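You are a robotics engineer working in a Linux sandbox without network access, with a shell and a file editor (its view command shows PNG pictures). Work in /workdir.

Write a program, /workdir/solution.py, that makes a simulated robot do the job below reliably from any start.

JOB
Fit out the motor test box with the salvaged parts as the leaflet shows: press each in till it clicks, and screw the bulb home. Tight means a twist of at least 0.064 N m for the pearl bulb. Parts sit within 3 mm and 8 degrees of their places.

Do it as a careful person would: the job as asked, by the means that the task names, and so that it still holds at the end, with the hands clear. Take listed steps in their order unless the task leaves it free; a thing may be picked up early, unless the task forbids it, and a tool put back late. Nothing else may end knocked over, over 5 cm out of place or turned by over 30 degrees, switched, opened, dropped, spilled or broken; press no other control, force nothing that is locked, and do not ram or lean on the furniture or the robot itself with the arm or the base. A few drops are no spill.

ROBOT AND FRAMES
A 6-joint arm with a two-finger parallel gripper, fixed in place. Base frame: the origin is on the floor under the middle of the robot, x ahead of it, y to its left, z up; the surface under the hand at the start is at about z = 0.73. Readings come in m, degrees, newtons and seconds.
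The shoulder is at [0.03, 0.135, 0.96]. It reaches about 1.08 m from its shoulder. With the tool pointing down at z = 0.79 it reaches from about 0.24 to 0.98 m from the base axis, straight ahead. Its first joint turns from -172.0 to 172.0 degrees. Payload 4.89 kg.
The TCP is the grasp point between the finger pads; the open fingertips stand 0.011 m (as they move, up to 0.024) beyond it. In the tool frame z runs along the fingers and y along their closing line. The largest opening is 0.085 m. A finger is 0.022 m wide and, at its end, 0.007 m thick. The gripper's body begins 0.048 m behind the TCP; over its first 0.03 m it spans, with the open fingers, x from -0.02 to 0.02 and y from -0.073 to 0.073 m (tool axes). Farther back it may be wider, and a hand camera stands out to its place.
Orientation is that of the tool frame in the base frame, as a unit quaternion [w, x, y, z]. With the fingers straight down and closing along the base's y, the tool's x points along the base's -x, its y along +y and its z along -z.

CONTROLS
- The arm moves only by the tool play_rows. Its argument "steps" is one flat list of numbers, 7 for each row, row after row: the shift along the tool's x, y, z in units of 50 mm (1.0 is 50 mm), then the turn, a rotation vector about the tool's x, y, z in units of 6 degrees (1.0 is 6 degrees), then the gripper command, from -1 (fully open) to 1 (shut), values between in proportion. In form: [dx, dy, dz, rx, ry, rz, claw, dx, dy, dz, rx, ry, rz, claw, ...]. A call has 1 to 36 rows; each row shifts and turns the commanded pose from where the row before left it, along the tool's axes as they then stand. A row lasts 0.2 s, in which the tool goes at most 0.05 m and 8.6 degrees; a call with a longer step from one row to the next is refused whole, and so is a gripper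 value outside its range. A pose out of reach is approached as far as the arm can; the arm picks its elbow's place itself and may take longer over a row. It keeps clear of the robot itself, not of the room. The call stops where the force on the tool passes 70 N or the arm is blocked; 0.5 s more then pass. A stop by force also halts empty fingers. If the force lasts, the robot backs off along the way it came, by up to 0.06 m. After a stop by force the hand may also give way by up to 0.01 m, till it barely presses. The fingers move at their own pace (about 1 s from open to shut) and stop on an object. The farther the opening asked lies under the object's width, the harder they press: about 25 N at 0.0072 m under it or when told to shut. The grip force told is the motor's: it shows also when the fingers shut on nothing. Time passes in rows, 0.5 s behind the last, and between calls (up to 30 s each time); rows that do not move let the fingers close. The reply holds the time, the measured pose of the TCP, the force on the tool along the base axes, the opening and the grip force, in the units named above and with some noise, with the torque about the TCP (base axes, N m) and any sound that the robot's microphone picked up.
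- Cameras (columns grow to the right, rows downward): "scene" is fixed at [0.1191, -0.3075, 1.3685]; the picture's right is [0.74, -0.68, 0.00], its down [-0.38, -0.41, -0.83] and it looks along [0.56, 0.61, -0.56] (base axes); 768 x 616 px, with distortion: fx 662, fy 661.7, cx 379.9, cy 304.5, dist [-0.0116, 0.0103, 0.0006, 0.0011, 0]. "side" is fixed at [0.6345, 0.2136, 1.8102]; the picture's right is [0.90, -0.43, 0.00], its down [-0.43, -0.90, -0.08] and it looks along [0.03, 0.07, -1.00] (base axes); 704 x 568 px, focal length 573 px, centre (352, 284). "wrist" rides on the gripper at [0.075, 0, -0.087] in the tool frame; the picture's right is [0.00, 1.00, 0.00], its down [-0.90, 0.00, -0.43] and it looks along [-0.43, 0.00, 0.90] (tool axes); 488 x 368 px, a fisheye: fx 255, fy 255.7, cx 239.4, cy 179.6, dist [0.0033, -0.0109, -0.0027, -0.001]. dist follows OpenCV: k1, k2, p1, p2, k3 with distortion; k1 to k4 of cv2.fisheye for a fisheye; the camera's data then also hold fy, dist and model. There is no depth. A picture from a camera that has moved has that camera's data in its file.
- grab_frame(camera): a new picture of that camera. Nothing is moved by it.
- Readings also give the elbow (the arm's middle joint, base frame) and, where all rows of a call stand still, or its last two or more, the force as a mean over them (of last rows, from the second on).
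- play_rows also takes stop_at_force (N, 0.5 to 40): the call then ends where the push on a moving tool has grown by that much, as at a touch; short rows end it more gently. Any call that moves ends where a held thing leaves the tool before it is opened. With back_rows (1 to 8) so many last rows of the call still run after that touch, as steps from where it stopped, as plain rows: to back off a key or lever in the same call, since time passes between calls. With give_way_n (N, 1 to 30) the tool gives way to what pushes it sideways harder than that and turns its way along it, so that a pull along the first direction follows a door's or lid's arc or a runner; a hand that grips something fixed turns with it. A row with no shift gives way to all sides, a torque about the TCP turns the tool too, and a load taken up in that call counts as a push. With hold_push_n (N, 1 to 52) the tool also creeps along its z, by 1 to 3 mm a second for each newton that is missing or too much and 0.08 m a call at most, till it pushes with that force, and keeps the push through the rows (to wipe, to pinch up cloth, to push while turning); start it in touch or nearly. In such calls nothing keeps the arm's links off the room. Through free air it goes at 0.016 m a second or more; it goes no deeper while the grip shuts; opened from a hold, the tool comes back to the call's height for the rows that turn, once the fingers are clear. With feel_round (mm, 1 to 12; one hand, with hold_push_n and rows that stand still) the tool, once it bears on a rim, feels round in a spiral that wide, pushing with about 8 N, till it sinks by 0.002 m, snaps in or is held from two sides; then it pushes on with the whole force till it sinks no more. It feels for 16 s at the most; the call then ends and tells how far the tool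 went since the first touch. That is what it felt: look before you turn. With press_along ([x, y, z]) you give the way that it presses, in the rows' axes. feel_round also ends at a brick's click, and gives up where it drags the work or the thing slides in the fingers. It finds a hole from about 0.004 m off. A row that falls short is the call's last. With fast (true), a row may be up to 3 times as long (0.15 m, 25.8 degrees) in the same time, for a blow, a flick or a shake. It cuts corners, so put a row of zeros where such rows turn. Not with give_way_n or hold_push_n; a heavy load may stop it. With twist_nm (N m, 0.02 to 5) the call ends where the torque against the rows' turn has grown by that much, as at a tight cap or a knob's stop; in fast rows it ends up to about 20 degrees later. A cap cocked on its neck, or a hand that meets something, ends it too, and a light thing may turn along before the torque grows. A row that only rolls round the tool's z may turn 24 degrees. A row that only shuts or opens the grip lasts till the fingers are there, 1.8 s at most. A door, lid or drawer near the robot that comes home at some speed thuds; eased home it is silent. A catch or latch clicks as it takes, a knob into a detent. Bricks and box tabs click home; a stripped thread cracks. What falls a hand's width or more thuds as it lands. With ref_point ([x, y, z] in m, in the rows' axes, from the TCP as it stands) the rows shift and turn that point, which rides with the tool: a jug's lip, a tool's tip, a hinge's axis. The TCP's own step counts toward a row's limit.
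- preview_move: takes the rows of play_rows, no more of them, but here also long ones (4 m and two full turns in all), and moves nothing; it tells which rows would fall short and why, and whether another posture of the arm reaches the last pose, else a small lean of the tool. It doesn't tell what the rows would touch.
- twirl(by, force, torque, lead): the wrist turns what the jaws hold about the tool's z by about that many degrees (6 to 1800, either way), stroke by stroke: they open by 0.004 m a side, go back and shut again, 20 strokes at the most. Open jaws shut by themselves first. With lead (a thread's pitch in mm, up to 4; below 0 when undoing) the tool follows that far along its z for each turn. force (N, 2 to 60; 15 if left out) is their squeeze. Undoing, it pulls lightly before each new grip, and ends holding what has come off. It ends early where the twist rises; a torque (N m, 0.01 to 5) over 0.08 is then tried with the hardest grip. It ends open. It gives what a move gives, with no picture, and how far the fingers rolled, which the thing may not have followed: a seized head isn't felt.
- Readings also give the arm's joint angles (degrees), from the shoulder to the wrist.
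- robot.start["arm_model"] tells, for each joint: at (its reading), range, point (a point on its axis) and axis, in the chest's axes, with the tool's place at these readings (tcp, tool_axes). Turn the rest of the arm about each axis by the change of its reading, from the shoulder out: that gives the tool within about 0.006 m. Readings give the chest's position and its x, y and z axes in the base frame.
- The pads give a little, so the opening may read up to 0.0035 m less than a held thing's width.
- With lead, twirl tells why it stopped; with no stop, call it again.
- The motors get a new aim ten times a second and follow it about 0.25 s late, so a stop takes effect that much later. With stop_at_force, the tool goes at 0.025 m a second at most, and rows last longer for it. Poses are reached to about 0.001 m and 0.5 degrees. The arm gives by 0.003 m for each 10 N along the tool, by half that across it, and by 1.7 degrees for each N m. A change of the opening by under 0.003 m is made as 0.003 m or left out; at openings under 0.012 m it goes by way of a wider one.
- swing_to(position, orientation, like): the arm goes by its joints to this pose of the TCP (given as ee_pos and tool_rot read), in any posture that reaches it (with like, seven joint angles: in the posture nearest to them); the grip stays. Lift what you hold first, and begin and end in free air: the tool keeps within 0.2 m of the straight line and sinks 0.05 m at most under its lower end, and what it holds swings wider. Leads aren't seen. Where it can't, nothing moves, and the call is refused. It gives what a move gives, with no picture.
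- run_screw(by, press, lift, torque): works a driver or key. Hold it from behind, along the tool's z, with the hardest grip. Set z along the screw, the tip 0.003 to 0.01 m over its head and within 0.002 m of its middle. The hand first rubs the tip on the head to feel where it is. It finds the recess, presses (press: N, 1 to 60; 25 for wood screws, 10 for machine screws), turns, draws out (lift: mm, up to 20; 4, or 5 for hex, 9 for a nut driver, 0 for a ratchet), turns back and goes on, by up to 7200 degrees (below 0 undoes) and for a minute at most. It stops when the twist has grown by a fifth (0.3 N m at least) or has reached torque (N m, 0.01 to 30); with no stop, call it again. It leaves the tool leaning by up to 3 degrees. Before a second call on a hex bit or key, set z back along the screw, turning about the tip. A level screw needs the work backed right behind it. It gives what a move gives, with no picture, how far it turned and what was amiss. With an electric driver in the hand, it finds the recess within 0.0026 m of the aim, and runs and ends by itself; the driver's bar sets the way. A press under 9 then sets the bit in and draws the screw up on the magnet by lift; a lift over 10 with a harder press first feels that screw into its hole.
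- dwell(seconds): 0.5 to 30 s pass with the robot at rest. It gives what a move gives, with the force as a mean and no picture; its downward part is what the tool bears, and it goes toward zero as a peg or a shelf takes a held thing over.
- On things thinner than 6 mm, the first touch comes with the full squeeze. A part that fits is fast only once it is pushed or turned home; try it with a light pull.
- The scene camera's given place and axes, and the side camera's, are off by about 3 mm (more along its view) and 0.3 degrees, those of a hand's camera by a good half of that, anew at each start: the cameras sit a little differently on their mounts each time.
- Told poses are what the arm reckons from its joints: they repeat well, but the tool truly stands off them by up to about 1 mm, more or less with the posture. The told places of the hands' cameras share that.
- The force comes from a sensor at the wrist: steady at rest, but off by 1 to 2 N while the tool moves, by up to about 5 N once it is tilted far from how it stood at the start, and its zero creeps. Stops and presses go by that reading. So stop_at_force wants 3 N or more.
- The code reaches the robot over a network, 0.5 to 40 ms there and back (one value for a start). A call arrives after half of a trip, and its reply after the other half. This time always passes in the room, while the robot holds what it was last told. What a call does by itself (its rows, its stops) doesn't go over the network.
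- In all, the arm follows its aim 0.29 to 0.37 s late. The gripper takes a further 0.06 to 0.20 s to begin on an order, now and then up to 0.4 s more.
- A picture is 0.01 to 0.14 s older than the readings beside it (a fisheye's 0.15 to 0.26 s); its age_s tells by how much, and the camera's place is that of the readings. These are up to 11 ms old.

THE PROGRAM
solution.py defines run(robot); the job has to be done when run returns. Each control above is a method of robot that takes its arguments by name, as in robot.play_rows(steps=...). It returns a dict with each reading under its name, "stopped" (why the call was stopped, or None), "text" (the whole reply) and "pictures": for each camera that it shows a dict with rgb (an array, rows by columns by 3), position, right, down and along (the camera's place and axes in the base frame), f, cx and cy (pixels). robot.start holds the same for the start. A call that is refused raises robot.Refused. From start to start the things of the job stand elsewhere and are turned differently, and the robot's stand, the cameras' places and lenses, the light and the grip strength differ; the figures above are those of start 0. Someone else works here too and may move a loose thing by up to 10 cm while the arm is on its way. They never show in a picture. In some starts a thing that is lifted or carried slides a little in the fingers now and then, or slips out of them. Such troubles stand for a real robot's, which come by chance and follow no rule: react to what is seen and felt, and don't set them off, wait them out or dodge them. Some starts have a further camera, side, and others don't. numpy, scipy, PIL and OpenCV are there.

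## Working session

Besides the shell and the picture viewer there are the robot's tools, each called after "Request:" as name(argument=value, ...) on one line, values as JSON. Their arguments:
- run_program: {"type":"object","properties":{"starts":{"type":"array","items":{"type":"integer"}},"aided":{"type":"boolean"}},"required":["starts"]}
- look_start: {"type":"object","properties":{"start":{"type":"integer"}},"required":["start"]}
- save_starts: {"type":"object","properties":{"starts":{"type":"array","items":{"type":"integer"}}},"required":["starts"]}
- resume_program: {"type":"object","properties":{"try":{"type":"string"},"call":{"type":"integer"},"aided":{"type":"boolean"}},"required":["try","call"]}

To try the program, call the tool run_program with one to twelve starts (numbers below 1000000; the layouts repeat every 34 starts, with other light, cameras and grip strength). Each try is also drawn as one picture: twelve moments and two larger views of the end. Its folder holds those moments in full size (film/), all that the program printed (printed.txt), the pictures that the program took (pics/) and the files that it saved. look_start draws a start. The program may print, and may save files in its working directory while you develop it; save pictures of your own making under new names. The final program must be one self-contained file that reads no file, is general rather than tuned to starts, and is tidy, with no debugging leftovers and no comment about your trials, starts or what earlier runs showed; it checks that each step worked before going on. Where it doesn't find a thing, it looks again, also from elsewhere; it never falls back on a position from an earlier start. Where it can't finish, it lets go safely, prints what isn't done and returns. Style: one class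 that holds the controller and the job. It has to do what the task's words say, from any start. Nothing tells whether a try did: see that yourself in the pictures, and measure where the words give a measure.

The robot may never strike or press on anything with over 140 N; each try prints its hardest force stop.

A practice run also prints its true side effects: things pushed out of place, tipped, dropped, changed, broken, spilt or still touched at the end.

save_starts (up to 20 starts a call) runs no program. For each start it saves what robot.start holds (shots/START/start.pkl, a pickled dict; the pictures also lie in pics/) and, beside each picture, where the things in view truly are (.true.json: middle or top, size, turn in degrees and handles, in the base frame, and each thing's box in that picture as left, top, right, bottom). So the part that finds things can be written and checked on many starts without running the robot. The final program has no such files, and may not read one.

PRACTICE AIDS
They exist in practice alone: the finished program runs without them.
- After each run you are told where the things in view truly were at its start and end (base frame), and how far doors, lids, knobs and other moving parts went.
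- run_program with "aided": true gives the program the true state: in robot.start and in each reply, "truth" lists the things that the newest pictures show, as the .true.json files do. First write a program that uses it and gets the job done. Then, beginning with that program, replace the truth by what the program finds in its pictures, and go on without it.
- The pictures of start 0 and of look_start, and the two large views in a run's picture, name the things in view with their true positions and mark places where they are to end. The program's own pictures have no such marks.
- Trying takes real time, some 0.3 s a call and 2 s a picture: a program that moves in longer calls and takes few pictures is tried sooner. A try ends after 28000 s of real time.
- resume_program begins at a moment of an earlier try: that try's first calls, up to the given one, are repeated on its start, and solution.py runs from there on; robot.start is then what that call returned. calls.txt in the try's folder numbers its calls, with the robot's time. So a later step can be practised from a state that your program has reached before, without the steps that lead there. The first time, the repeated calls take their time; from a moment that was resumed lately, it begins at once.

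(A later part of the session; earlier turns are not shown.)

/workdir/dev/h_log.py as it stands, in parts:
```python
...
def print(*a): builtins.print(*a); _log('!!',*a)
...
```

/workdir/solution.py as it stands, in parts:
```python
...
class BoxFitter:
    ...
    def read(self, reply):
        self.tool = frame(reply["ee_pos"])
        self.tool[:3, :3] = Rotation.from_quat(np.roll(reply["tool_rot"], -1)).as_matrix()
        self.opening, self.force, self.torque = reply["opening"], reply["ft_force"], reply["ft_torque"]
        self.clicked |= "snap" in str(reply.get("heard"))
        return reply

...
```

View /workdir/runs/049_start163/film.png

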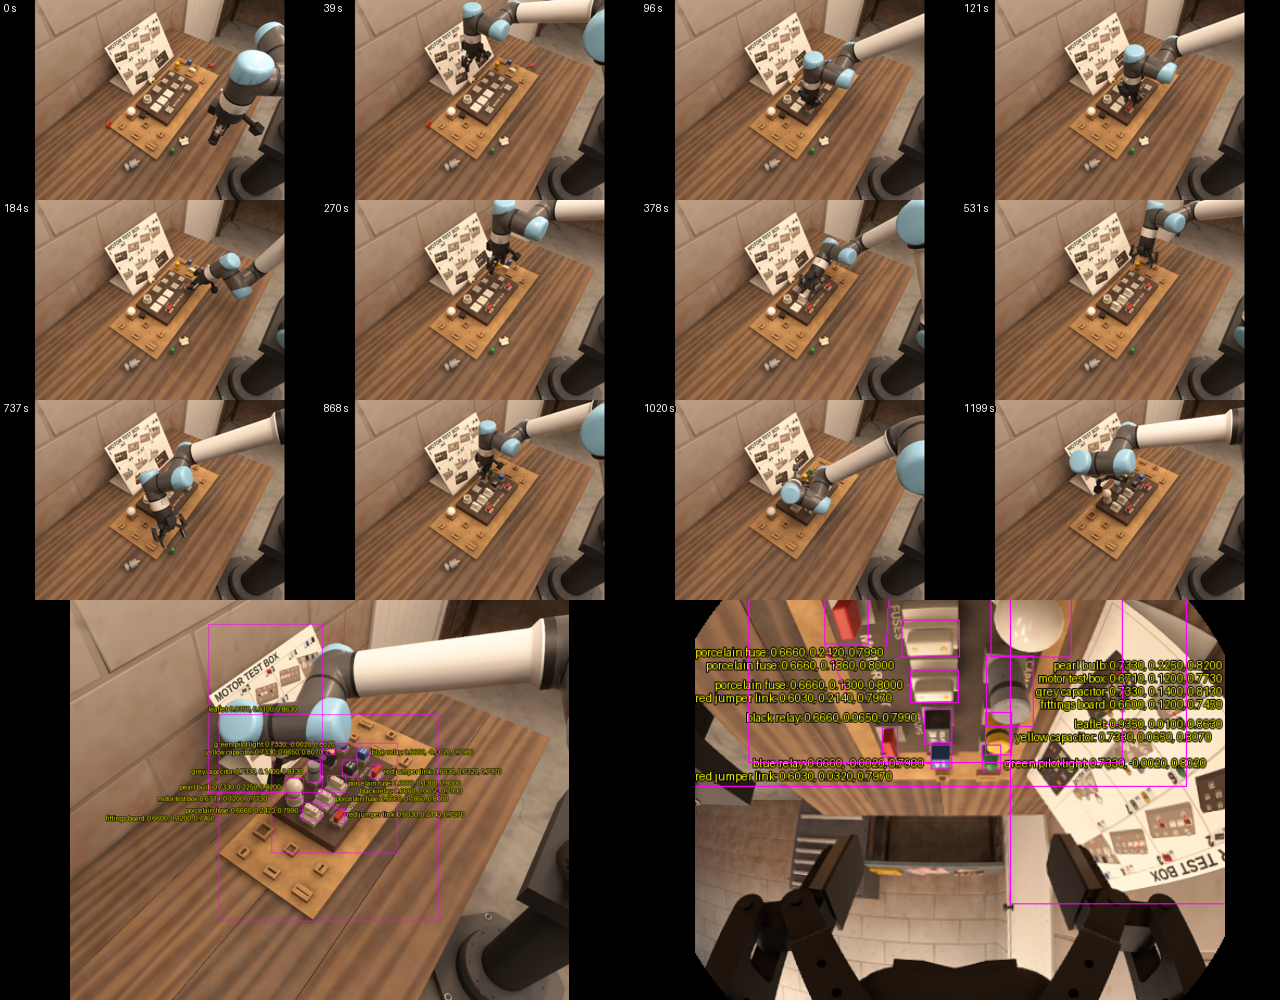

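Request:
run_program(starts=[171,172,173,174,175,176,177,178,179,180,181,182])

```text
start 171: the program ran to its end; ended at 921 s after 429 calls; force stops 0; side effects: none; picture: runs/050_start171/film.png
truly, at the start (base frame, m): porcelain fuse middle [0.66, -0.163, 0.752], turned -24.0 degrees; porcelain fuse middle [0.435, 0.283, 0.74], turned 176.0 degrees; porcelain fuse middle [0.645, -0.272, 0.75], turned 88.0 degrees; black relay middle [0.602, 0.26, 0.763], turned -115.0 degrees; blue relay middle [0.569, -0.228, 0.761], turned 14.0 degrees; grey capacitor middle [0.567, 0.408, 0.764], turned -143.0 degrees; yellow capacitor middle [0.7, -0.145, 0.772], turned 0.0 degrees; green pilot light middle [0.42, 0.251, 0.753], turned 57.0 degrees; red jumper link middle [0.797, 0.381, 0.736], turned -68.0 degrees; red jumper link middle [0.489, -0.018, 0.76], turned -80.0 degrees; pearl bulb middle [0.7, 0.285, 0.778], turned -90.0 degrees; motor test box middle [0.62, 0.07, 0.773], turned -90.0 degrees; fittings board middle [0.61, 0.07, 0.745], turned -90.0 degrees
truly, at the end (base frame, m): porcelain fuse middle [0.616, 0.136, 0.799], turned 90.0 degrees; porcelain fuse middle [0.615, 0.08, 0.799], turned -90.0 degrees; porcelain fuse middle [0.616, 0.192, 0.799], turned -90.0 degrees; black relay middle [0.615, 0.015, 0.799], turned -89.0 degrees; blue relay middle [0.615, -0.052, 0.798], turned -90.0 degrees; grey capacitor middle [0.683, 0.09, 0.813], turned -90.0 degrees; yellow capacitor middle [0.683, 0.015, 0.807], turned -90.0 degrees; green pilot light middle [0.682, -0.052, 0.802], turned 90.0 degrees; red jumper link middle [0.552, -0.018, 0.797], turned -90.0 degrees; red jumper link middle [0.552, 0.164, 0.797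], turned -90.0 degrees; pearl bulb middle [0.682, 0.175, 0.82], turned -90.0 degrees; motor test box middle [0.62, 0.07, 0.773], turned -90.0 degrees; fittings board middle [0.61, 0.07, 0.745], turned -90.0 degrees; leaflet middle [0.875, 0.081, 0.863], turned -91.0 degrees
blue relay: it has moved
All parts are home and the bulb is tight.

start 172: the program ran to its end; ended at 916 s after 448 calls; force stops 0; side effects: none; picture: runs/050_start172/film.png
truly, at the start (base frame, m): porcelain fuse middle [0.648, -0.181, 0.752], turned 127.0 degrees; porcelain fuse middle [0.457, 0.159, 0.75], turned -173.0 degrees; porcelain fuse middle [0.572, -0.263, 0.75], turned -89.0 degrees; black relay middle [0.651, 0.271, 0.756], turned -86.0 degrees; blue relay middle [0.769, -0.265, 0.749], turned -9.0 degrees; grey capacitor middle [0.769, 0.392, 0.764], turned 131.0 degrees; yellow capacitor middle [0.752, -0.135, 0.77], turned 55.0 degrees; green pilot light middle [0.485, 0.28, 0.765], turned 57.0 degrees; red jumper link middle [0.806, 0.369, 0.736], turned -109.0 degrees; red jumper link middle [0.436, -0.127, 0.748], turned 23.0 degrees; pearl bulb middle [0.7, 0.285, 0.778], turned -90.0 degrees; motor test box middle [0.62, 0.07, 0.773], turned -90.0 degrees; fittings board middle [0.61, 0.07, 0.745], turned -90.0 degrees; leaflet middle [0.88, 0.07, 0.863], turned -90.0 degrees
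truly, at the end (base frame, m): porcelain fuse middle [0.616, 0.136, 0.799], turned -90.0 degrees; porcelain fuse middle [0.616, 0.08, 0.799], turned 90.0 degrees; porcelain fuse middle [0.616, 0.192, 0.799], turned -90.0 degrees; black relay middle [0.616, 0.015, 0.799], turned -90.0 degrees; blue relay middle [0.616, -0.052, 0.798], turned -90.0 degrees; grey capacitor middle [0.683, 0.09, 0.813], turned -91.0 degrees; yellow capacitor middle [0.683, 0.015, 0.807], turned -92.0 degrees; green pilot light middle [0.683, -0.052, 0.802], turned 90.0 degrees; red jumper link middle [0.553, -0.018, 0.797], turned -90.0 degrees; red jumper link middle [0.552, 0.164, 0.797], turned -90.0 degrees; pearl bulb middle [0.682, 0.175, 0.82], turned -90.0 degrees; motor test box middle [0.62, 0.07, 0.773], turned -90.0 degrees; fittings board middle [0.61, 0.07, 0.745], turned -90.0 degrees; leaflet middle [0.88, 0.07, 0.863], turned -90.0 degrees
All parts are home and the bulb is tight.

start 173: the program ran to its end; ended at 887 s after 421 calls; force stops 0; side effects: none; picture: runs/050_start173/film.png
truly, at the start (base frame, m): porcelain fuse middle [0.562, 0.094, 0.752], turned 171.0 degrees; porcelain fuse middle [0.435, 0.503, 0.74], turned 3.0 degrees; porcelain fuse middle [0.766, 0.088, 0.748], turned -168.0 degrees; black relay middle [0.61, 0.535, 0.764], turned -90.0 degrees; blue relay middle [0.645, 0.041, 0.761], turned 120.0 degrees; grey capacitor middle [0.539, 0.571, 0.759], turned 90.0 degrees; yellow capacitor middle [0.7, 0.105, 0.772], turned 0.0 degrees; green pilot light middle [0.413, 0.355, 0.742], turned -67.0 degrees; red jumper link middle [0.656, 0.622, 0.748], turned 135.0 degrees; red jumper link middle [0.455, 0.116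, 0.748], turned 92.0 degrees; pearl bulb middle [0.7, 0.535, 0.778], turned -90.0 degrees; motor test box middle [0.62, 0.32, 0.773], turned -90.0 degrees; fittings board middle [0.61, 0.32, 0.745], turned -90.0 degrees
truly, at the end (base frame, m): porcelain fuse middle [0.615, 0.386, 0.799], turned -90.0 degrees; porcelain fuse middle [0.615, 0.33, 0.8], turned 90.0 degrees; porcelain fuse middle [0.615, 0.442, 0.799], turned 90.0 degrees; black relay middle [0.615, 0.265, 0.799], turned -90.0 degrees; blue relay middle [0.615, 0.198, 0.798], turned -90.0 degrees; grey capacitor middle [0.682, 0.341, 0.813], turned -89.0 degrees; yellow capacitor middle [0.682, 0.266, 0.807], turned -90.0 degrees; green pilot light middle [0.682, 0.198, 0.802], turned -90.0 degrees; red jumper link middle [0.552, 0.414, 0.797], turned -89.0 degrees; red jumper link middle [0.552, 0.232, 0.797], turned -90.0 degrees; pearl bulb middle [0.682, 0.426, 0.82], turned -90.0 degrees; motor test box middle [0.62, 0.32, 0.773], turned -90.0 degrees; fittings board middle [0.61, 0.32, 0.745], turned -90.0 degrees; leaflet middle [0.878, 0.291, 0.863], turned -88.0 degrees
fuse: it has moved
All parts are home and the bulb is tight.

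start 174: the program ran to its end; ended at 989 s after 455 calls; force stops 0; side effects: none; picture: runs/050_start174/film.png
truly, at the start (base frame, m): porcelain fuse middle [0.61, 0.155, 0.764], turned -90.0 degrees; porcelain fuse middle [0.615, 0.728, 0.75], turned 66.0 degrees; porcelain fuse middle [0.783, 0.128, 0.74], turned 13.0 degrees; black relay middle [0.61, 0.585, 0.764], turned -90.0 degrees; blue relay middle [0.686, 0.031, 0.749], turned -22.0 degrees; grey capacitor middle [0.769, 0.69, 0.764], turned 107.0 degrees; yellow capacitor middle [0.7, 0.155, 0.772], turned 0.0 degrees; green pilot light middle [0.477, 0.412, 0.765], turned 100.0 degrees; red jumper link middle [0.69, 0.625, 0.748], turned 0.0 degrees; red jumper link middle [0.445, 0.255, 0.748], turned -131.0 degrees; pearl bulb middle [0.663, 0.576, 0.778], turned 87.0 degrees; motor test box middle [0.62, 0.37, 0.773], turned -90.0 degrees; fittings board middle [0.61, 0.37, 0.745], turned -90.0 degrees
truly, at the end (base frame, m): porcelain fuse middle [0.616, 0.436, 0.799], turned -90.0 degrees; porcelain fuse middle [0.615, 0.38, 0.799], turned -90.0 degrees; porcelain fuse middle [0.615, 0.492, 0.8], turned 90.0 degrees; black relay middle [0.615, 0.315, 0.799], turned -90.0 degrees; blue relay middle [0.615, 0.248, 0.798], turned -90.0 degrees; grey capacitor middle [0.682, 0.39, 0.813], turned 90.0 degrees; yellow capacitor middle [0.683, 0.315, 0.807], turned -90.0 degrees; green pilot light middle [0.682, 0.248, 0.802], turned -90.0 degrees; red jumper link middle [0.552, 0.282, 0.797], turned 91.0 degrees; red jumper link middle [0.553, 0.464, 0.797], turned -90.0 degrees; pearl bulb middle [0.683, 0.475, 0.82], turned 84.0 degrees; motor test box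 middle [0.62, 0.37, 0.773], turned -90.0 degrees; fittings board middle [0.61, 0.37, 0.745], turned -90.0 degrees; leaflet middle [0.878, 0.381, 0.863], turned -91.0 degrees
All parts are home and the bulb is tight.

start 175: the program ran to its end; ended at 917 s after 427 calls; force stops 0; side effects: none; picture: runs/050_start175/film.png
truly, at the start (base frame, m): porcelain fuse middle [0.554, -0.314, 0.752], turned -82.0 degrees; porcelain fuse middle [0.483, 0.022, 0.752], turned 93.0 degrees; porcelain fuse middle [0.768, -0.441, 0.75], turned -19.0 degrees; black relay middle [0.637, 0.061, 0.763], turned -176.0 degrees; blue relay middle [0.626, -0.383, 0.753], turned 76.0 degrees; grey capacitor middle [0.539, 0.127, 0.759], turned -77.0 degrees; yellow capacitor middle [0.656, -0.346, 0.76], turned -153.0 degrees; green pilot light middle [0.422, 0.075, 0.753], turned 32.0 degrees; red jumper link middle [0.597, 0.202, 0.748], turned 173.0 degrees; red jumper link middle [0.482, -0.379, 0.76], turned -126.0 degrees; pearl bulb middle [0.7, 0.085, 0.778], turned -90.0 degrees; motor test box middle [0.62, -0.13, 0.773], turned -90.0 degrees; fittings board middle [0.61, -0.13, 0.745], turned -90.0 degrees
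truly, at the end (base frame, m): porcelain fuse middle [0.615, -0.064, 0.799], turned 90.0 degrees; porcelain fuse middle [0.615, -0.12, 0.799], turned -90.0 degrees; porcelain fuse middle [0.615, -0.008, 0.799], turned -90.0 degrees; black relay middle [0.615, -0.185, 0.799], turned -90.0 degrees; blue relay middle [0.615, -0.252, 0.798], turned -91.0 degrees; grey capacitor middle [0.682, -0.109, 0.813], turned -90.0 degrees; yellow capacitor middle [0.682, -0.185, 0.807], turned -90.0 degrees; green pilot light middle [0.682, -0.252, 0.802], turned -90.0 degrees; red jumper link middle [0.552, -0.036, 0.797], turned 90.0 degrees; red jumper link middle [0.552, -0.218, 0.797], turned 90.0 degrees; pearl bulb middle [0.682, -0.025, 0.82], turned -90.0 degrees; motor test box middle [0.62, -0.13, 0.773], turned -90.0 degrees; fittings board middle [0.61, -0.13, 0.745], turned -90.0 degrees; leaflet middle [0.869, -0.095, 0.863], turned -90.0 degrees
All parts are home and the bulb is tight.

start 176: the program ran to its end; ended at 1169 s after 575 calls; force stops 0; side effects: none; picture: runs/050_start176/film.png
truly, at the start (base frame, m): porcelain fuse middle [0.557, -0.149, 0.752], turned -3.0 degrees; porcelain fuse middle [0.496, 0.206, 0.752], turned 7.0 degrees; porcelain fuse middle [0.558, -0.265, 0.741], turned 90.0 degrees; black relay middle [0.563, 0.263, 0.762], turned -113.0 degrees; blue relay middle [0.659, -0.193, 0.754], turned -14.0 degrees; grey capacitor middle [0.719, 0.449, 0.747], turned 173.0 degrees; yellow capacitor middle [0.729, -0.131, 0.77], turned -114.0 degrees; green pilot light middle [0.553, 0.321, 0.765], turned 34.0 degrees; red jumper link middle [0.628, 0.33, 0.76], turned 14.0 degrees; red jumper link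 middle [0.438, -0.169, 0.736], turned 119.0 degrees; pearl bulb middle [0.7, 0.285, 0.778], turned -90.0 degrees; motor test box middle [0.62, 0.07, 0.773], turned -90.0 degrees; fittings board middle [0.61, 0.07, 0.745], turned -90.0 degrees
truly, at the end (base frame, m): porcelain fuse middle [0.616, 0.081, 0.799], turned 90.0 degrees; porcelain fuse middle [0.616, 0.137, 0.8], turned -90.0 degrees; porcelain fuse middle [0.617, 0.193, 0.8], turned -90.0 degrees; black relay middle [0.616, 0.016, 0.799], turned -90.0 degrees; blue relay middle [0.616, -0.051, 0.798], turned -90.0 degrees; grey capacitor middle [0.683, 0.091, 0.813], turned -90.0 degrees; yellow capacitor middle [0.683, 0.016, 0.807], turned 90.0 degrees; green pilot light middle [0.683, -0.051, 0.802], turned -90.0 degrees; red jumper link middle [0.553, 0.166, 0.797], turned -90.0 degrees; red jumper link middle [0.553, -0.016, 0.797], turned -90.0 degrees; pearl bulb middle [0.683, 0.176, 0.82], turned -90.0 degrees; motor test box middle [0.621, 0.071, 0.773], turned -90.0 degrees; fittings board middle [0.611, 0.072, 0.745], turned -90.0 degrees; leaflet middle [0.873, 0.084, 0.863], turned -90.0 degrees
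fuse: it slipped out of the fingers
pilot light: it did not go into its socket
pilot light: it did not go into its socket
All parts are home and the bulb is tight.

start 177: the program ran to its end; ended at 1001 s after 488 calls; force stops 0; side effects: none; picture: runs/050_start177/film.png
truly, at the start (base frame, m): porcelain fuse middle [0.597, 0.089, 0.752], turned 90.0 degrees; porcelain fuse middle [0.469, 0.282, 0.752], turned 80.0 degrees; porcelain fuse middle [0.682, 0.019, 0.752], turned 96.0 degrees; black relay middle [0.649, 0.475, 0.756], turned -106.0 degrees; blue relay middle [0.81, 0.004, 0.742], turned 84.0 degrees; grey capacitor middle [0.61, 0.591, 0.776], turned 0.0 degrees; yellow capacitor middle [0.663, 0.079, 0.77], turned 7.0 degrees; green pilot light middle [0.56, 0.52, 0.754], turned -95.0 degrees; red jumper link middle [0.755, 0.597, 0.748], turned 163.0 degrees; red jumper link middle [0.559, -0.001, 0.76], turned -72.0 degrees; pearl bulb middle [0.7, 0.485, 0.778], turned -90.0 degrees
truly, at the end (base frame, m): porcelain fuse middle [0.616, 0.336, 0.8], turned 90.0 degrees; porcelain fuse middle [0.615, 0.28, 0.8], turned 90.0 degrees; porcelain fuse middle [0.615, 0.392, 0.8], turned -90.0 degrees; black relay middle [0.615, 0.215, 0.799], turned -90.0 degrees; blue relay middle [0.616, 0.148, 0.798], turned -90.0 degrees; grey capacitor middle [0.682, 0.29, 0.813], turned 90.0 degrees; yellow capacitor middle [0.682, 0.215, 0.807], turned -89.0 degrees; green pilot light middle [0.682, 0.149, 0.802], turned -90.0 degrees; red jumper link middle [0.552, 0.364, 0.797], turned 90.0 degrees; red jumper link middle [0.552, 0.182, 0.797], turned -90.0 degrees; pearl bulb middle [0.682, 0.375, 0.82], turned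 -90.0 degrees; motor test box middle [0.62, 0.27, 0.773], turned -90.0 degrees; fittings board middle [0.61, 0.27, 0.745], turned -90.0 degrees; leaflet middle [0.874, 0.265, 0.863], turned -91.0 degrees
black relay: it slipped out of the fingers
All parts are home and the bulb is tight.

start 178: the program ran to its end; ended at 798 s after 384 calls; force stops 0; side effects: none; picture: runs/050_start178/film.png
truly, at the start (base frame, m): porcelain fuse middle [0.61, 0.155, 0.764], turned -90.0 degrees; porcelain fuse middle [0.448, 0.567, 0.741], turned -163.0 degrees; porcelain fuse middle [0.725, 0.037, 0.75], turned 77.0 degrees; black relay middle [0.572, 0.593, 0.762], turned 114.0 degrees; blue relay middle [0.673, 0.122, 0.761], turned 35.0 degrees; grey capacitor middle [0.673, 0.726, 0.747], turned 25.0 degrees; yellow capacitor middle [0.751, 0.197, 0.77], turned -129.0 degrees; green pilot light middle [0.42, 0.627, 0.753], turned -132.0 degrees; red jumper link middle [0.596, 0.686, 0.761], turned 95.0 degrees; red jumper link middle [0.521, 0.064, 0.76], turned 113.0 degrees; pearl bulb middle [0.7, 0.585, 0.778], turned -90.0 degrees
truly, at the end (base frame, m): porcelain fuse middle [0.616, 0.436, 0.799], turned -90.0 degrees; porcelain fuse middle [0.616, 0.38, 0.8], turned -90.0 degrees; porcelain fuse middle [0.616, 0.492, 0.799], turned -90.0 degrees; black relay middle [0.616, 0.315, 0.799], turned -90.0 degrees; blue relay middle [0.616, 0.248, 0.798], turned -90.0 degrees; grey capacitor middle [0.683, 0.39, 0.813], turned -90.0 degrees; yellow capacitor middle [0.683, 0.315, 0.807], turned 92.0 degrees; green pilot light middle [0.683, 0.248, 0.802], turned -90.0 degrees; red jumper link middle [0.553, 0.464, 0.797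], turned 90.0 degrees; red jumper link middle [0.553, 0.282, 0.797], turned 90.0 degrees; pearl bulb middle [0.683, 0.475, 0.82], turned -90.0 degrees; motor test box middle [0.621, 0.37, 0.773], turned -90.0 degrees; fittings board middle [0.611, 0.37, 0.745], turned -90.0 degrees; leaflet middle [0.88, 0.37, 0.863], turned -90.0 degrees
All parts are home and the bulb is tight.

start 179: the program ran to its end; ended at 819 s after 407 calls; force stops 0; side effects: none; picture: runs/050_start179/film.png
truly, at the start (base frame, m): porcelain fuse middle [0.662, 0.214, 0.755], turned -159.0 degrees; porcelain fuse middle [0.445, 0.681, 0.743], turned -155.0 degrees; porcelain fuse middle [0.57, 0.057, 0.752], turned 9.0 degrees; black relay middle [0.61, 0.635, 0.764], turned -90.0 degrees; blue relay middle [0.718, 0.059, 0.742], turned -92.0 degrees; grey capacitor middle [0.6, 0.756, 0.764], turned 122.0 degrees; yellow capacitor middle [0.75, 0.212, 0.77], turned 72.0 degrees; green pilot light middle [0.467, 0.561, 0.765], turned -90.0 degrees; red jumper link middle [0.771, 0.7, 0.746], turned -114.0 degrees; red jumper link middle [0.417, 0.225, 0.736], turned -52.0 degrees; pearl bulb middle [0.7, 0.635, 0.778], turned -90.0 degrees
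truly, at the end (base frame, m): porcelain fuse middle [0.616, 0.486, 0.8], turned 90.0 degrees; porcelain fuse middle [0.616, 0.43, 0.799], turned -90.0 degrees; porcelain fuse middle [0.615, 0.542, 0.799], turned 90.0 degrees; black relay middle [0.616, 0.365, 0.799], turned -90.0 degrees; blue relay middle [0.616, 0.298, 0.798], turned -90.0 degrees; grey capacitor middle [0.683, 0.44, 0.813], turned 91.0 degrees; yellow capacitor middle [0.682, 0.365, 0.807], turned 89.0 degrees; green pilot light middle [0.683, 0.298, 0.802], turned 90.0 degrees; red jumper link middle [0.553, 0.332, 0.797], turned 90.0 degrees; red jumper link middle [0.552, 0.514, 0.797], turned 90.0 degrees; pearl bulb middle [0.682, 0.525, 0.82], turned -90.0 degrees; motor test box middle [0.621, 0.42, 0.773], turned -90.0 degrees; fittings board middle [0.61, 0.42, 0.745], turned -90.0 degrees; leaflet middle [0.882, 0.404, 0.863], turned -90.0 degrees
blue relay: there is no free way
All parts are home and the bulb is tight.

start 180: the program ran to its end; ended at 1008 s after 444 calls; force stops 0; side effects: none; picture: runs/050_start180/film.png
truly, at the start (base frame, m): porcelain fuse middle [0.614, 0.094, 0.753], turned 48.0 degrees; porcelain fuse middle [0.543, 0.48, 0.752], turned -2.0 degrees; porcelain fuse middle [0.843, 0.068, 0.752], turned 97.0 degrees; black relay middle [0.66, 0.535, 0.764], turned -90.0 degrees; blue relay middle [0.691, 0.034, 0.761], turned -30.0 degrees; grey capacitor middle [0.815, 0.619, 0.764], turned 45.0 degrees; yellow capacitor middle [0.711, 0.1, 0.759], turned -151.0 degrees; green pilot light middle [0.557, 0.708, 0.742], turned 129.0 degrees; red jumper link middle [0.665, 0.638, 0.76], turned 167.0 degrees; red jumper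 link middle [0.491, 0.173, 0.748], turned 82.0 degrees; pearl bulb middle [0.75, 0.535, 0.778], turned -90.0 degrees
truly, at the end (base frame, m): porcelain fuse middle [0.665, 0.33, 0.8], turned -90.0 degrees; porcelain fuse middle [0.666, 0.386, 0.8], turned 90.0 degrees; porcelain fuse middle [0.666, 0.442, 0.799], turned 90.0 degrees; black relay middle [0.666, 0.265, 0.799], turned -90.0 degrees; blue relay middle [0.666, 0.198, 0.798], turned -89.0 degrees; grey capacitor middle [0.733, 0.34, 0.813], turned 91.0 degrees; yellow capacitor middle [0.733, 0.266, 0.807], turned 89.0 degrees; green pilot light middle [0.733, 0.198, 0.802], turned 90.0 degrees; red jumper link middle [0.603, 0.414, 0.797], turned 90.0 degrees; red jumper link middle [0.603, 0.232, 0.797], turned -90.0 degrees; pearl bulb middle [0.733, 0.425, 0.82], turned -90.0 degrees; motor test box middle [0.671, 0.32, 0.773], turned -90.0 degrees; fittings board middle [0.66, 0.32, 0.745], turned -90.0 degrees; leaflet middle [0.921, 0.312, 0.863], turned -90.0 degrees
All parts are home and the bulb is tight.

start 181: the program ran to its end; ended at 918 s after 440 calls; force stops 0; side effects: none; picture: runs/050_start181/film.png
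truly, at the start (base frame, m): porcelain fuse middle [0.61, 0.155, 0.764], turned -90.0 degrees; porcelain fuse middle [0.541, 0.622, 0.752], turned 85.0 degrees; porcelain fuse middle [0.804, 0.08, 0.752], turned 79.0 degrees; black relay middle [0.61, 0.586, 0.764], turned 124.0 degrees; blue relay middle [0.669, 0.06, 0.762], turned -18.0 degrees; grey capacitor middle [0.761, 0.619, 0.757], turned -87.0 degrees; yellow capacitor middle [0.738, 0.15, 0.77], turned -15.0 degrees; green pilot light middle [0.355, 0.334, 0.742], turned -85.0 degrees; red jumper link middle [0.61, 0.625, 0.748], turned 18.0 degrees; red jumper link middle [0.485, 0.412, 0.76], turned 32.0 degrees; pearl bulb middle [0.7, 0.585, 0.778], turned -90.0 degrees; motor test box middle [0.62, 0.37, 0.773], turned -90.0 degrees; fittings board middle [0.61, 0.37, 0.745], turned -90.0 degrees
truly, at the end (base frame, m): porcelain fuse middle [0.615, 0.437, 0.799], turned -90.0 degrees; porcelain fuse middle [0.615, 0.381, 0.8], turned -90.0 degrees; porcelain fuse middle [0.615, 0.493, 0.799], turned 90.0 degrees; black relay middle [0.615, 0.316, 0.799], turned -90.0 degrees; blue relay middle [0.615, 0.249, 0.798], turned -90.0 degrees; grey capacitor middle [0.682, 0.391, 0.813], turned -90.0 degrees; yellow capacitor middle [0.682, 0.316, 0.807], turned -91.0 degrees; green pilot light middle [0.682, 0.249, 0.802], turned -90.0 degrees; red jumper link middle [0.552, 0.283, 0.797], turned 89.0 degrees; red jumper link middle [0.552, 0.465, 0.797], turned -90.0 degrees; pearl bulb middle [0.682, 0.476, 0.82], turned -90.0 degrees; motor test box middle [0.62, 0.371, 0.773], turned -90.0 degrees; fittings board middle [0.61, 0.37, 0.745], turned -90.0 degrees; leaflet middle [0.888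, 0.424, 0.863], turned -90.0 degrees
All parts are home and the bulb is tight.

start 182: the program ran to its end; ended at 852 s after 416 calls; force stops 0; side effects: none; picture: runs/050_start182/film.png
truly, at the start (base frame, m): porcelain fuse middle [0.66, 0.155, 0.764], turned -90.0 degrees; porcelain fuse middle [0.509, 0.489, 0.751], turned 14.0 degrees; porcelain fuse middle [0.774, -0.04, 0.74], turned 39.0 degrees; black relay middle [0.66, 0.585, 0.764], turned -90.0 degrees; blue relay middle [0.63, 0.062, 0.761], turned -130.0 degrees; grey capacitor middle [0.708, 0.684, 0.759], turned -55.0 degrees; yellow capacitor middle [0.723, 0.145, 0.77], turned 59.0 degrees; green pilot light middle [0.489, 0.607, 0.753], turned 169.0 degrees; red jumper link middle [0.625, 0.639, 0.76], turned -72.0 degrees; red jumper link middle [0.473, 0.109, 0.736], turned 102.0 degrees; pearl bulb middle [0.75, 0.585, 0.778], turned -90.0 degrees; motor test box middle [0.67, 0.37, 0.773], turned -90.0 degrees; fittings board middle [0.66, 0.37, 0.745], turned -90.0 degrees
truly, at the end (base frame, m): porcelain fuse middle [0.666, 0.436, 0.799], turned -90.0 degrees; porcelain fuse middle [0.666, 0.38, 0.799], turned 90.0 degrees; porcelain fuse middle [0.666, 0.492, 0.8], turned 90.0 degrees; black relay middle [0.665, 0.315, 0.799], turned -90.0 degrees; blue relay middle [0.665, 0.248, 0.798], turned -90.0 degrees; grey capacitor middle [0.732, 0.39, 0.813], turned 91.0 degrees; yellow capacitor middle [0.732, 0.315, 0.807], turned -90.0 degrees; green pilot light middle [0.732, 0.248, 0.802], turned 90.0 degrees; red jumper link middle [0.603, 0.464, 0.797], turned -90.0 degrees; red jumper link middle [0.602, 0.282, 0.797], turned -90.0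 degrees; pearl bulb middle [0.733, 0.475, 0.82], turned -90.0 degrees; motor test box middle [0.67, 0.37, 0.773], turned -90.0 degrees; fittings board middle [0.66, 0.37, 0.745], turned -90.0 degrees; leaflet middle [0.918, 0.368, 0.863], turned -90.0 degrees
All parts are home and the bulb is tight.
```

```bash
cd /workdir && cmp solution.py solution_049.py && echo SAME && python3 -c "import ast,sys; ast.parse(open('solution.py').read()); print('parses')" && wc -l solution.py && grep -n "open(\|pickle\|truth\|imwrite\|np.load\|np.save" solution.py | head -20; grep -n "^class \|^def " solution.py
```

```text
SAME
parses
1937 solution.py
26:def frame(at=(0, 0, 0), turn=(0, 0, 0)):
36:def about(axis, degrees):
41:def turn_of(pose):
45:def angle_between(first, second):
50:def inverse(pose):
54:def shifted(pose, by):
59:def carry(pose, points):
64:def length(vectors):
68:def unit(vectors):
72:def lattice(*axes):
77:def block(x, y, deep, wide, foot, top, form="box", colour="dark", rounding=0.0):
83:def placed(pose, solids):
87:def distance(solid, points):
99:def gaps(points, solids, limit=0.03):
115:def ray_depth(solid, origin, rays):
131:def cast(solids, origin, rays):
146:def skin(solid, spacing):
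169:def arm_joints(tool):
189:def arm_pose(joints):
210:def reachable(tool):
219:def tip_reach(opening):
225:def hand_solids(opening_mm):
247:def hand_points(opening_mm):
294:def kind_of_part(body, pins, marks=(), label=None):
306:def middle_of(kind, pose):
310:def blade(x, y, deep, wide):
314:def pin(y, thick):
347:def lens_of(picture):
353:def fixed_view(picture):
361:def fisheye_radius(lens, angle):
365:def project(lens, pose, points):
383:def fisheye_rays(lens):
391:def sample(image, pixels, method=cv2.INTER_LINEAR):
396:def blur(image, sigma):
400:def grow(mask, pixels):
405:def peaks(curves):
414:def search_box(view, guess, reach, turns, step):
434:def socket_edges():
445:def calibrate(views, box, mount, mount_stiffness, screens):
482:def search_leaflet(views, guess, reach, step):
520:def tones_of(rgb):
524:def colours_met(solids, origin, rays):
530:def white_balance(view, solids):
540:def evidence_of(tones, expected, colours, bridge):
571:def colour_votes(views, board, solids):
594:def blobs(points, votes):
610:def cut_patch(view, middle, solids, colours):
630:def patch_pixels(patch, points):
636:def rounded_points(half, form, rounding):
643:def hull_points(solid):
648:def all_turns(kind):
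655:def rough_poses(kind, patches, middle, count):
681:def outline(patch, solids, spacing):
706:def find_outline(patch, solids, reach):
729:def refine(kind, solids, pose, patches, reaches, tether=np.zeros((6, 6))):
766:def detail_support(patch, kind, pose):
788:def label_picture(rating):
800:def label_support(patch, kind, pose):
816:def tilt_of(pose):
820:def difference(kind, poses, pose):
827:def unrest(kind, pose, solids):
836:def patches_round(kind, views, middle, solids, most=6):
852:def twins(kind, pose):
863:def merit(kind, fit, pose, patches):
872:def locate(kind, views, middle, solids, guess, tries):
900:def survey(names, views, board, solids):
920:def apart_by(kind, pose, other):
924:def glance(kind, view, pose, solids):
932:def glance_in_hand(kind, view, pose, opening, solids):
957:def corners_of(solids):
961:def clearance(tools, opening, solids, load=None, limit=0.03):
972:def headroom(tools, opening):
977:def straight(start, goal, shift=ROW_SHIFT):
985:def by_joints(start, goal, pace=1.0):
997:def travel_time(start, goals):
1003:def raised(tool, height, inward=0.0):
1011:def route(start, goal, opening, solids, load):
1038:def viewpoints(target):
1046:def share_in_sight(points, eyes, solids):
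1059:def rounded_skin(solid, spacing):
1068:def pad_contacts(points, tips):
1083:def grasps_of(name):
1114:def above(tools, height):
1120:def tightness(gap):
1124:def station(name, pose, solids, role="table", among=True):
1143:def check_grasps(place, numbers):
1157:def transfer(source, target):
1174:def best_transfer(source, targets):
1179:def socket_poses(name):
1186:def holder_poses(name):
1192:def resting_poses(kind, step=60):
1205:def free_spots(board, solids):
1218:def table_moves(source, board):
1229:def source_station(name, pose, solids):
1240:def nudges(kind, pose, way, solids):
1262:def plan_nudge(kind, pose, solids, tried):
1277:def shun(place, tools):
1287:def plan_move(name, pose, socket, board, solids, direct, tried):
1321:class BoxFitter:
1935:def run(robot):
```

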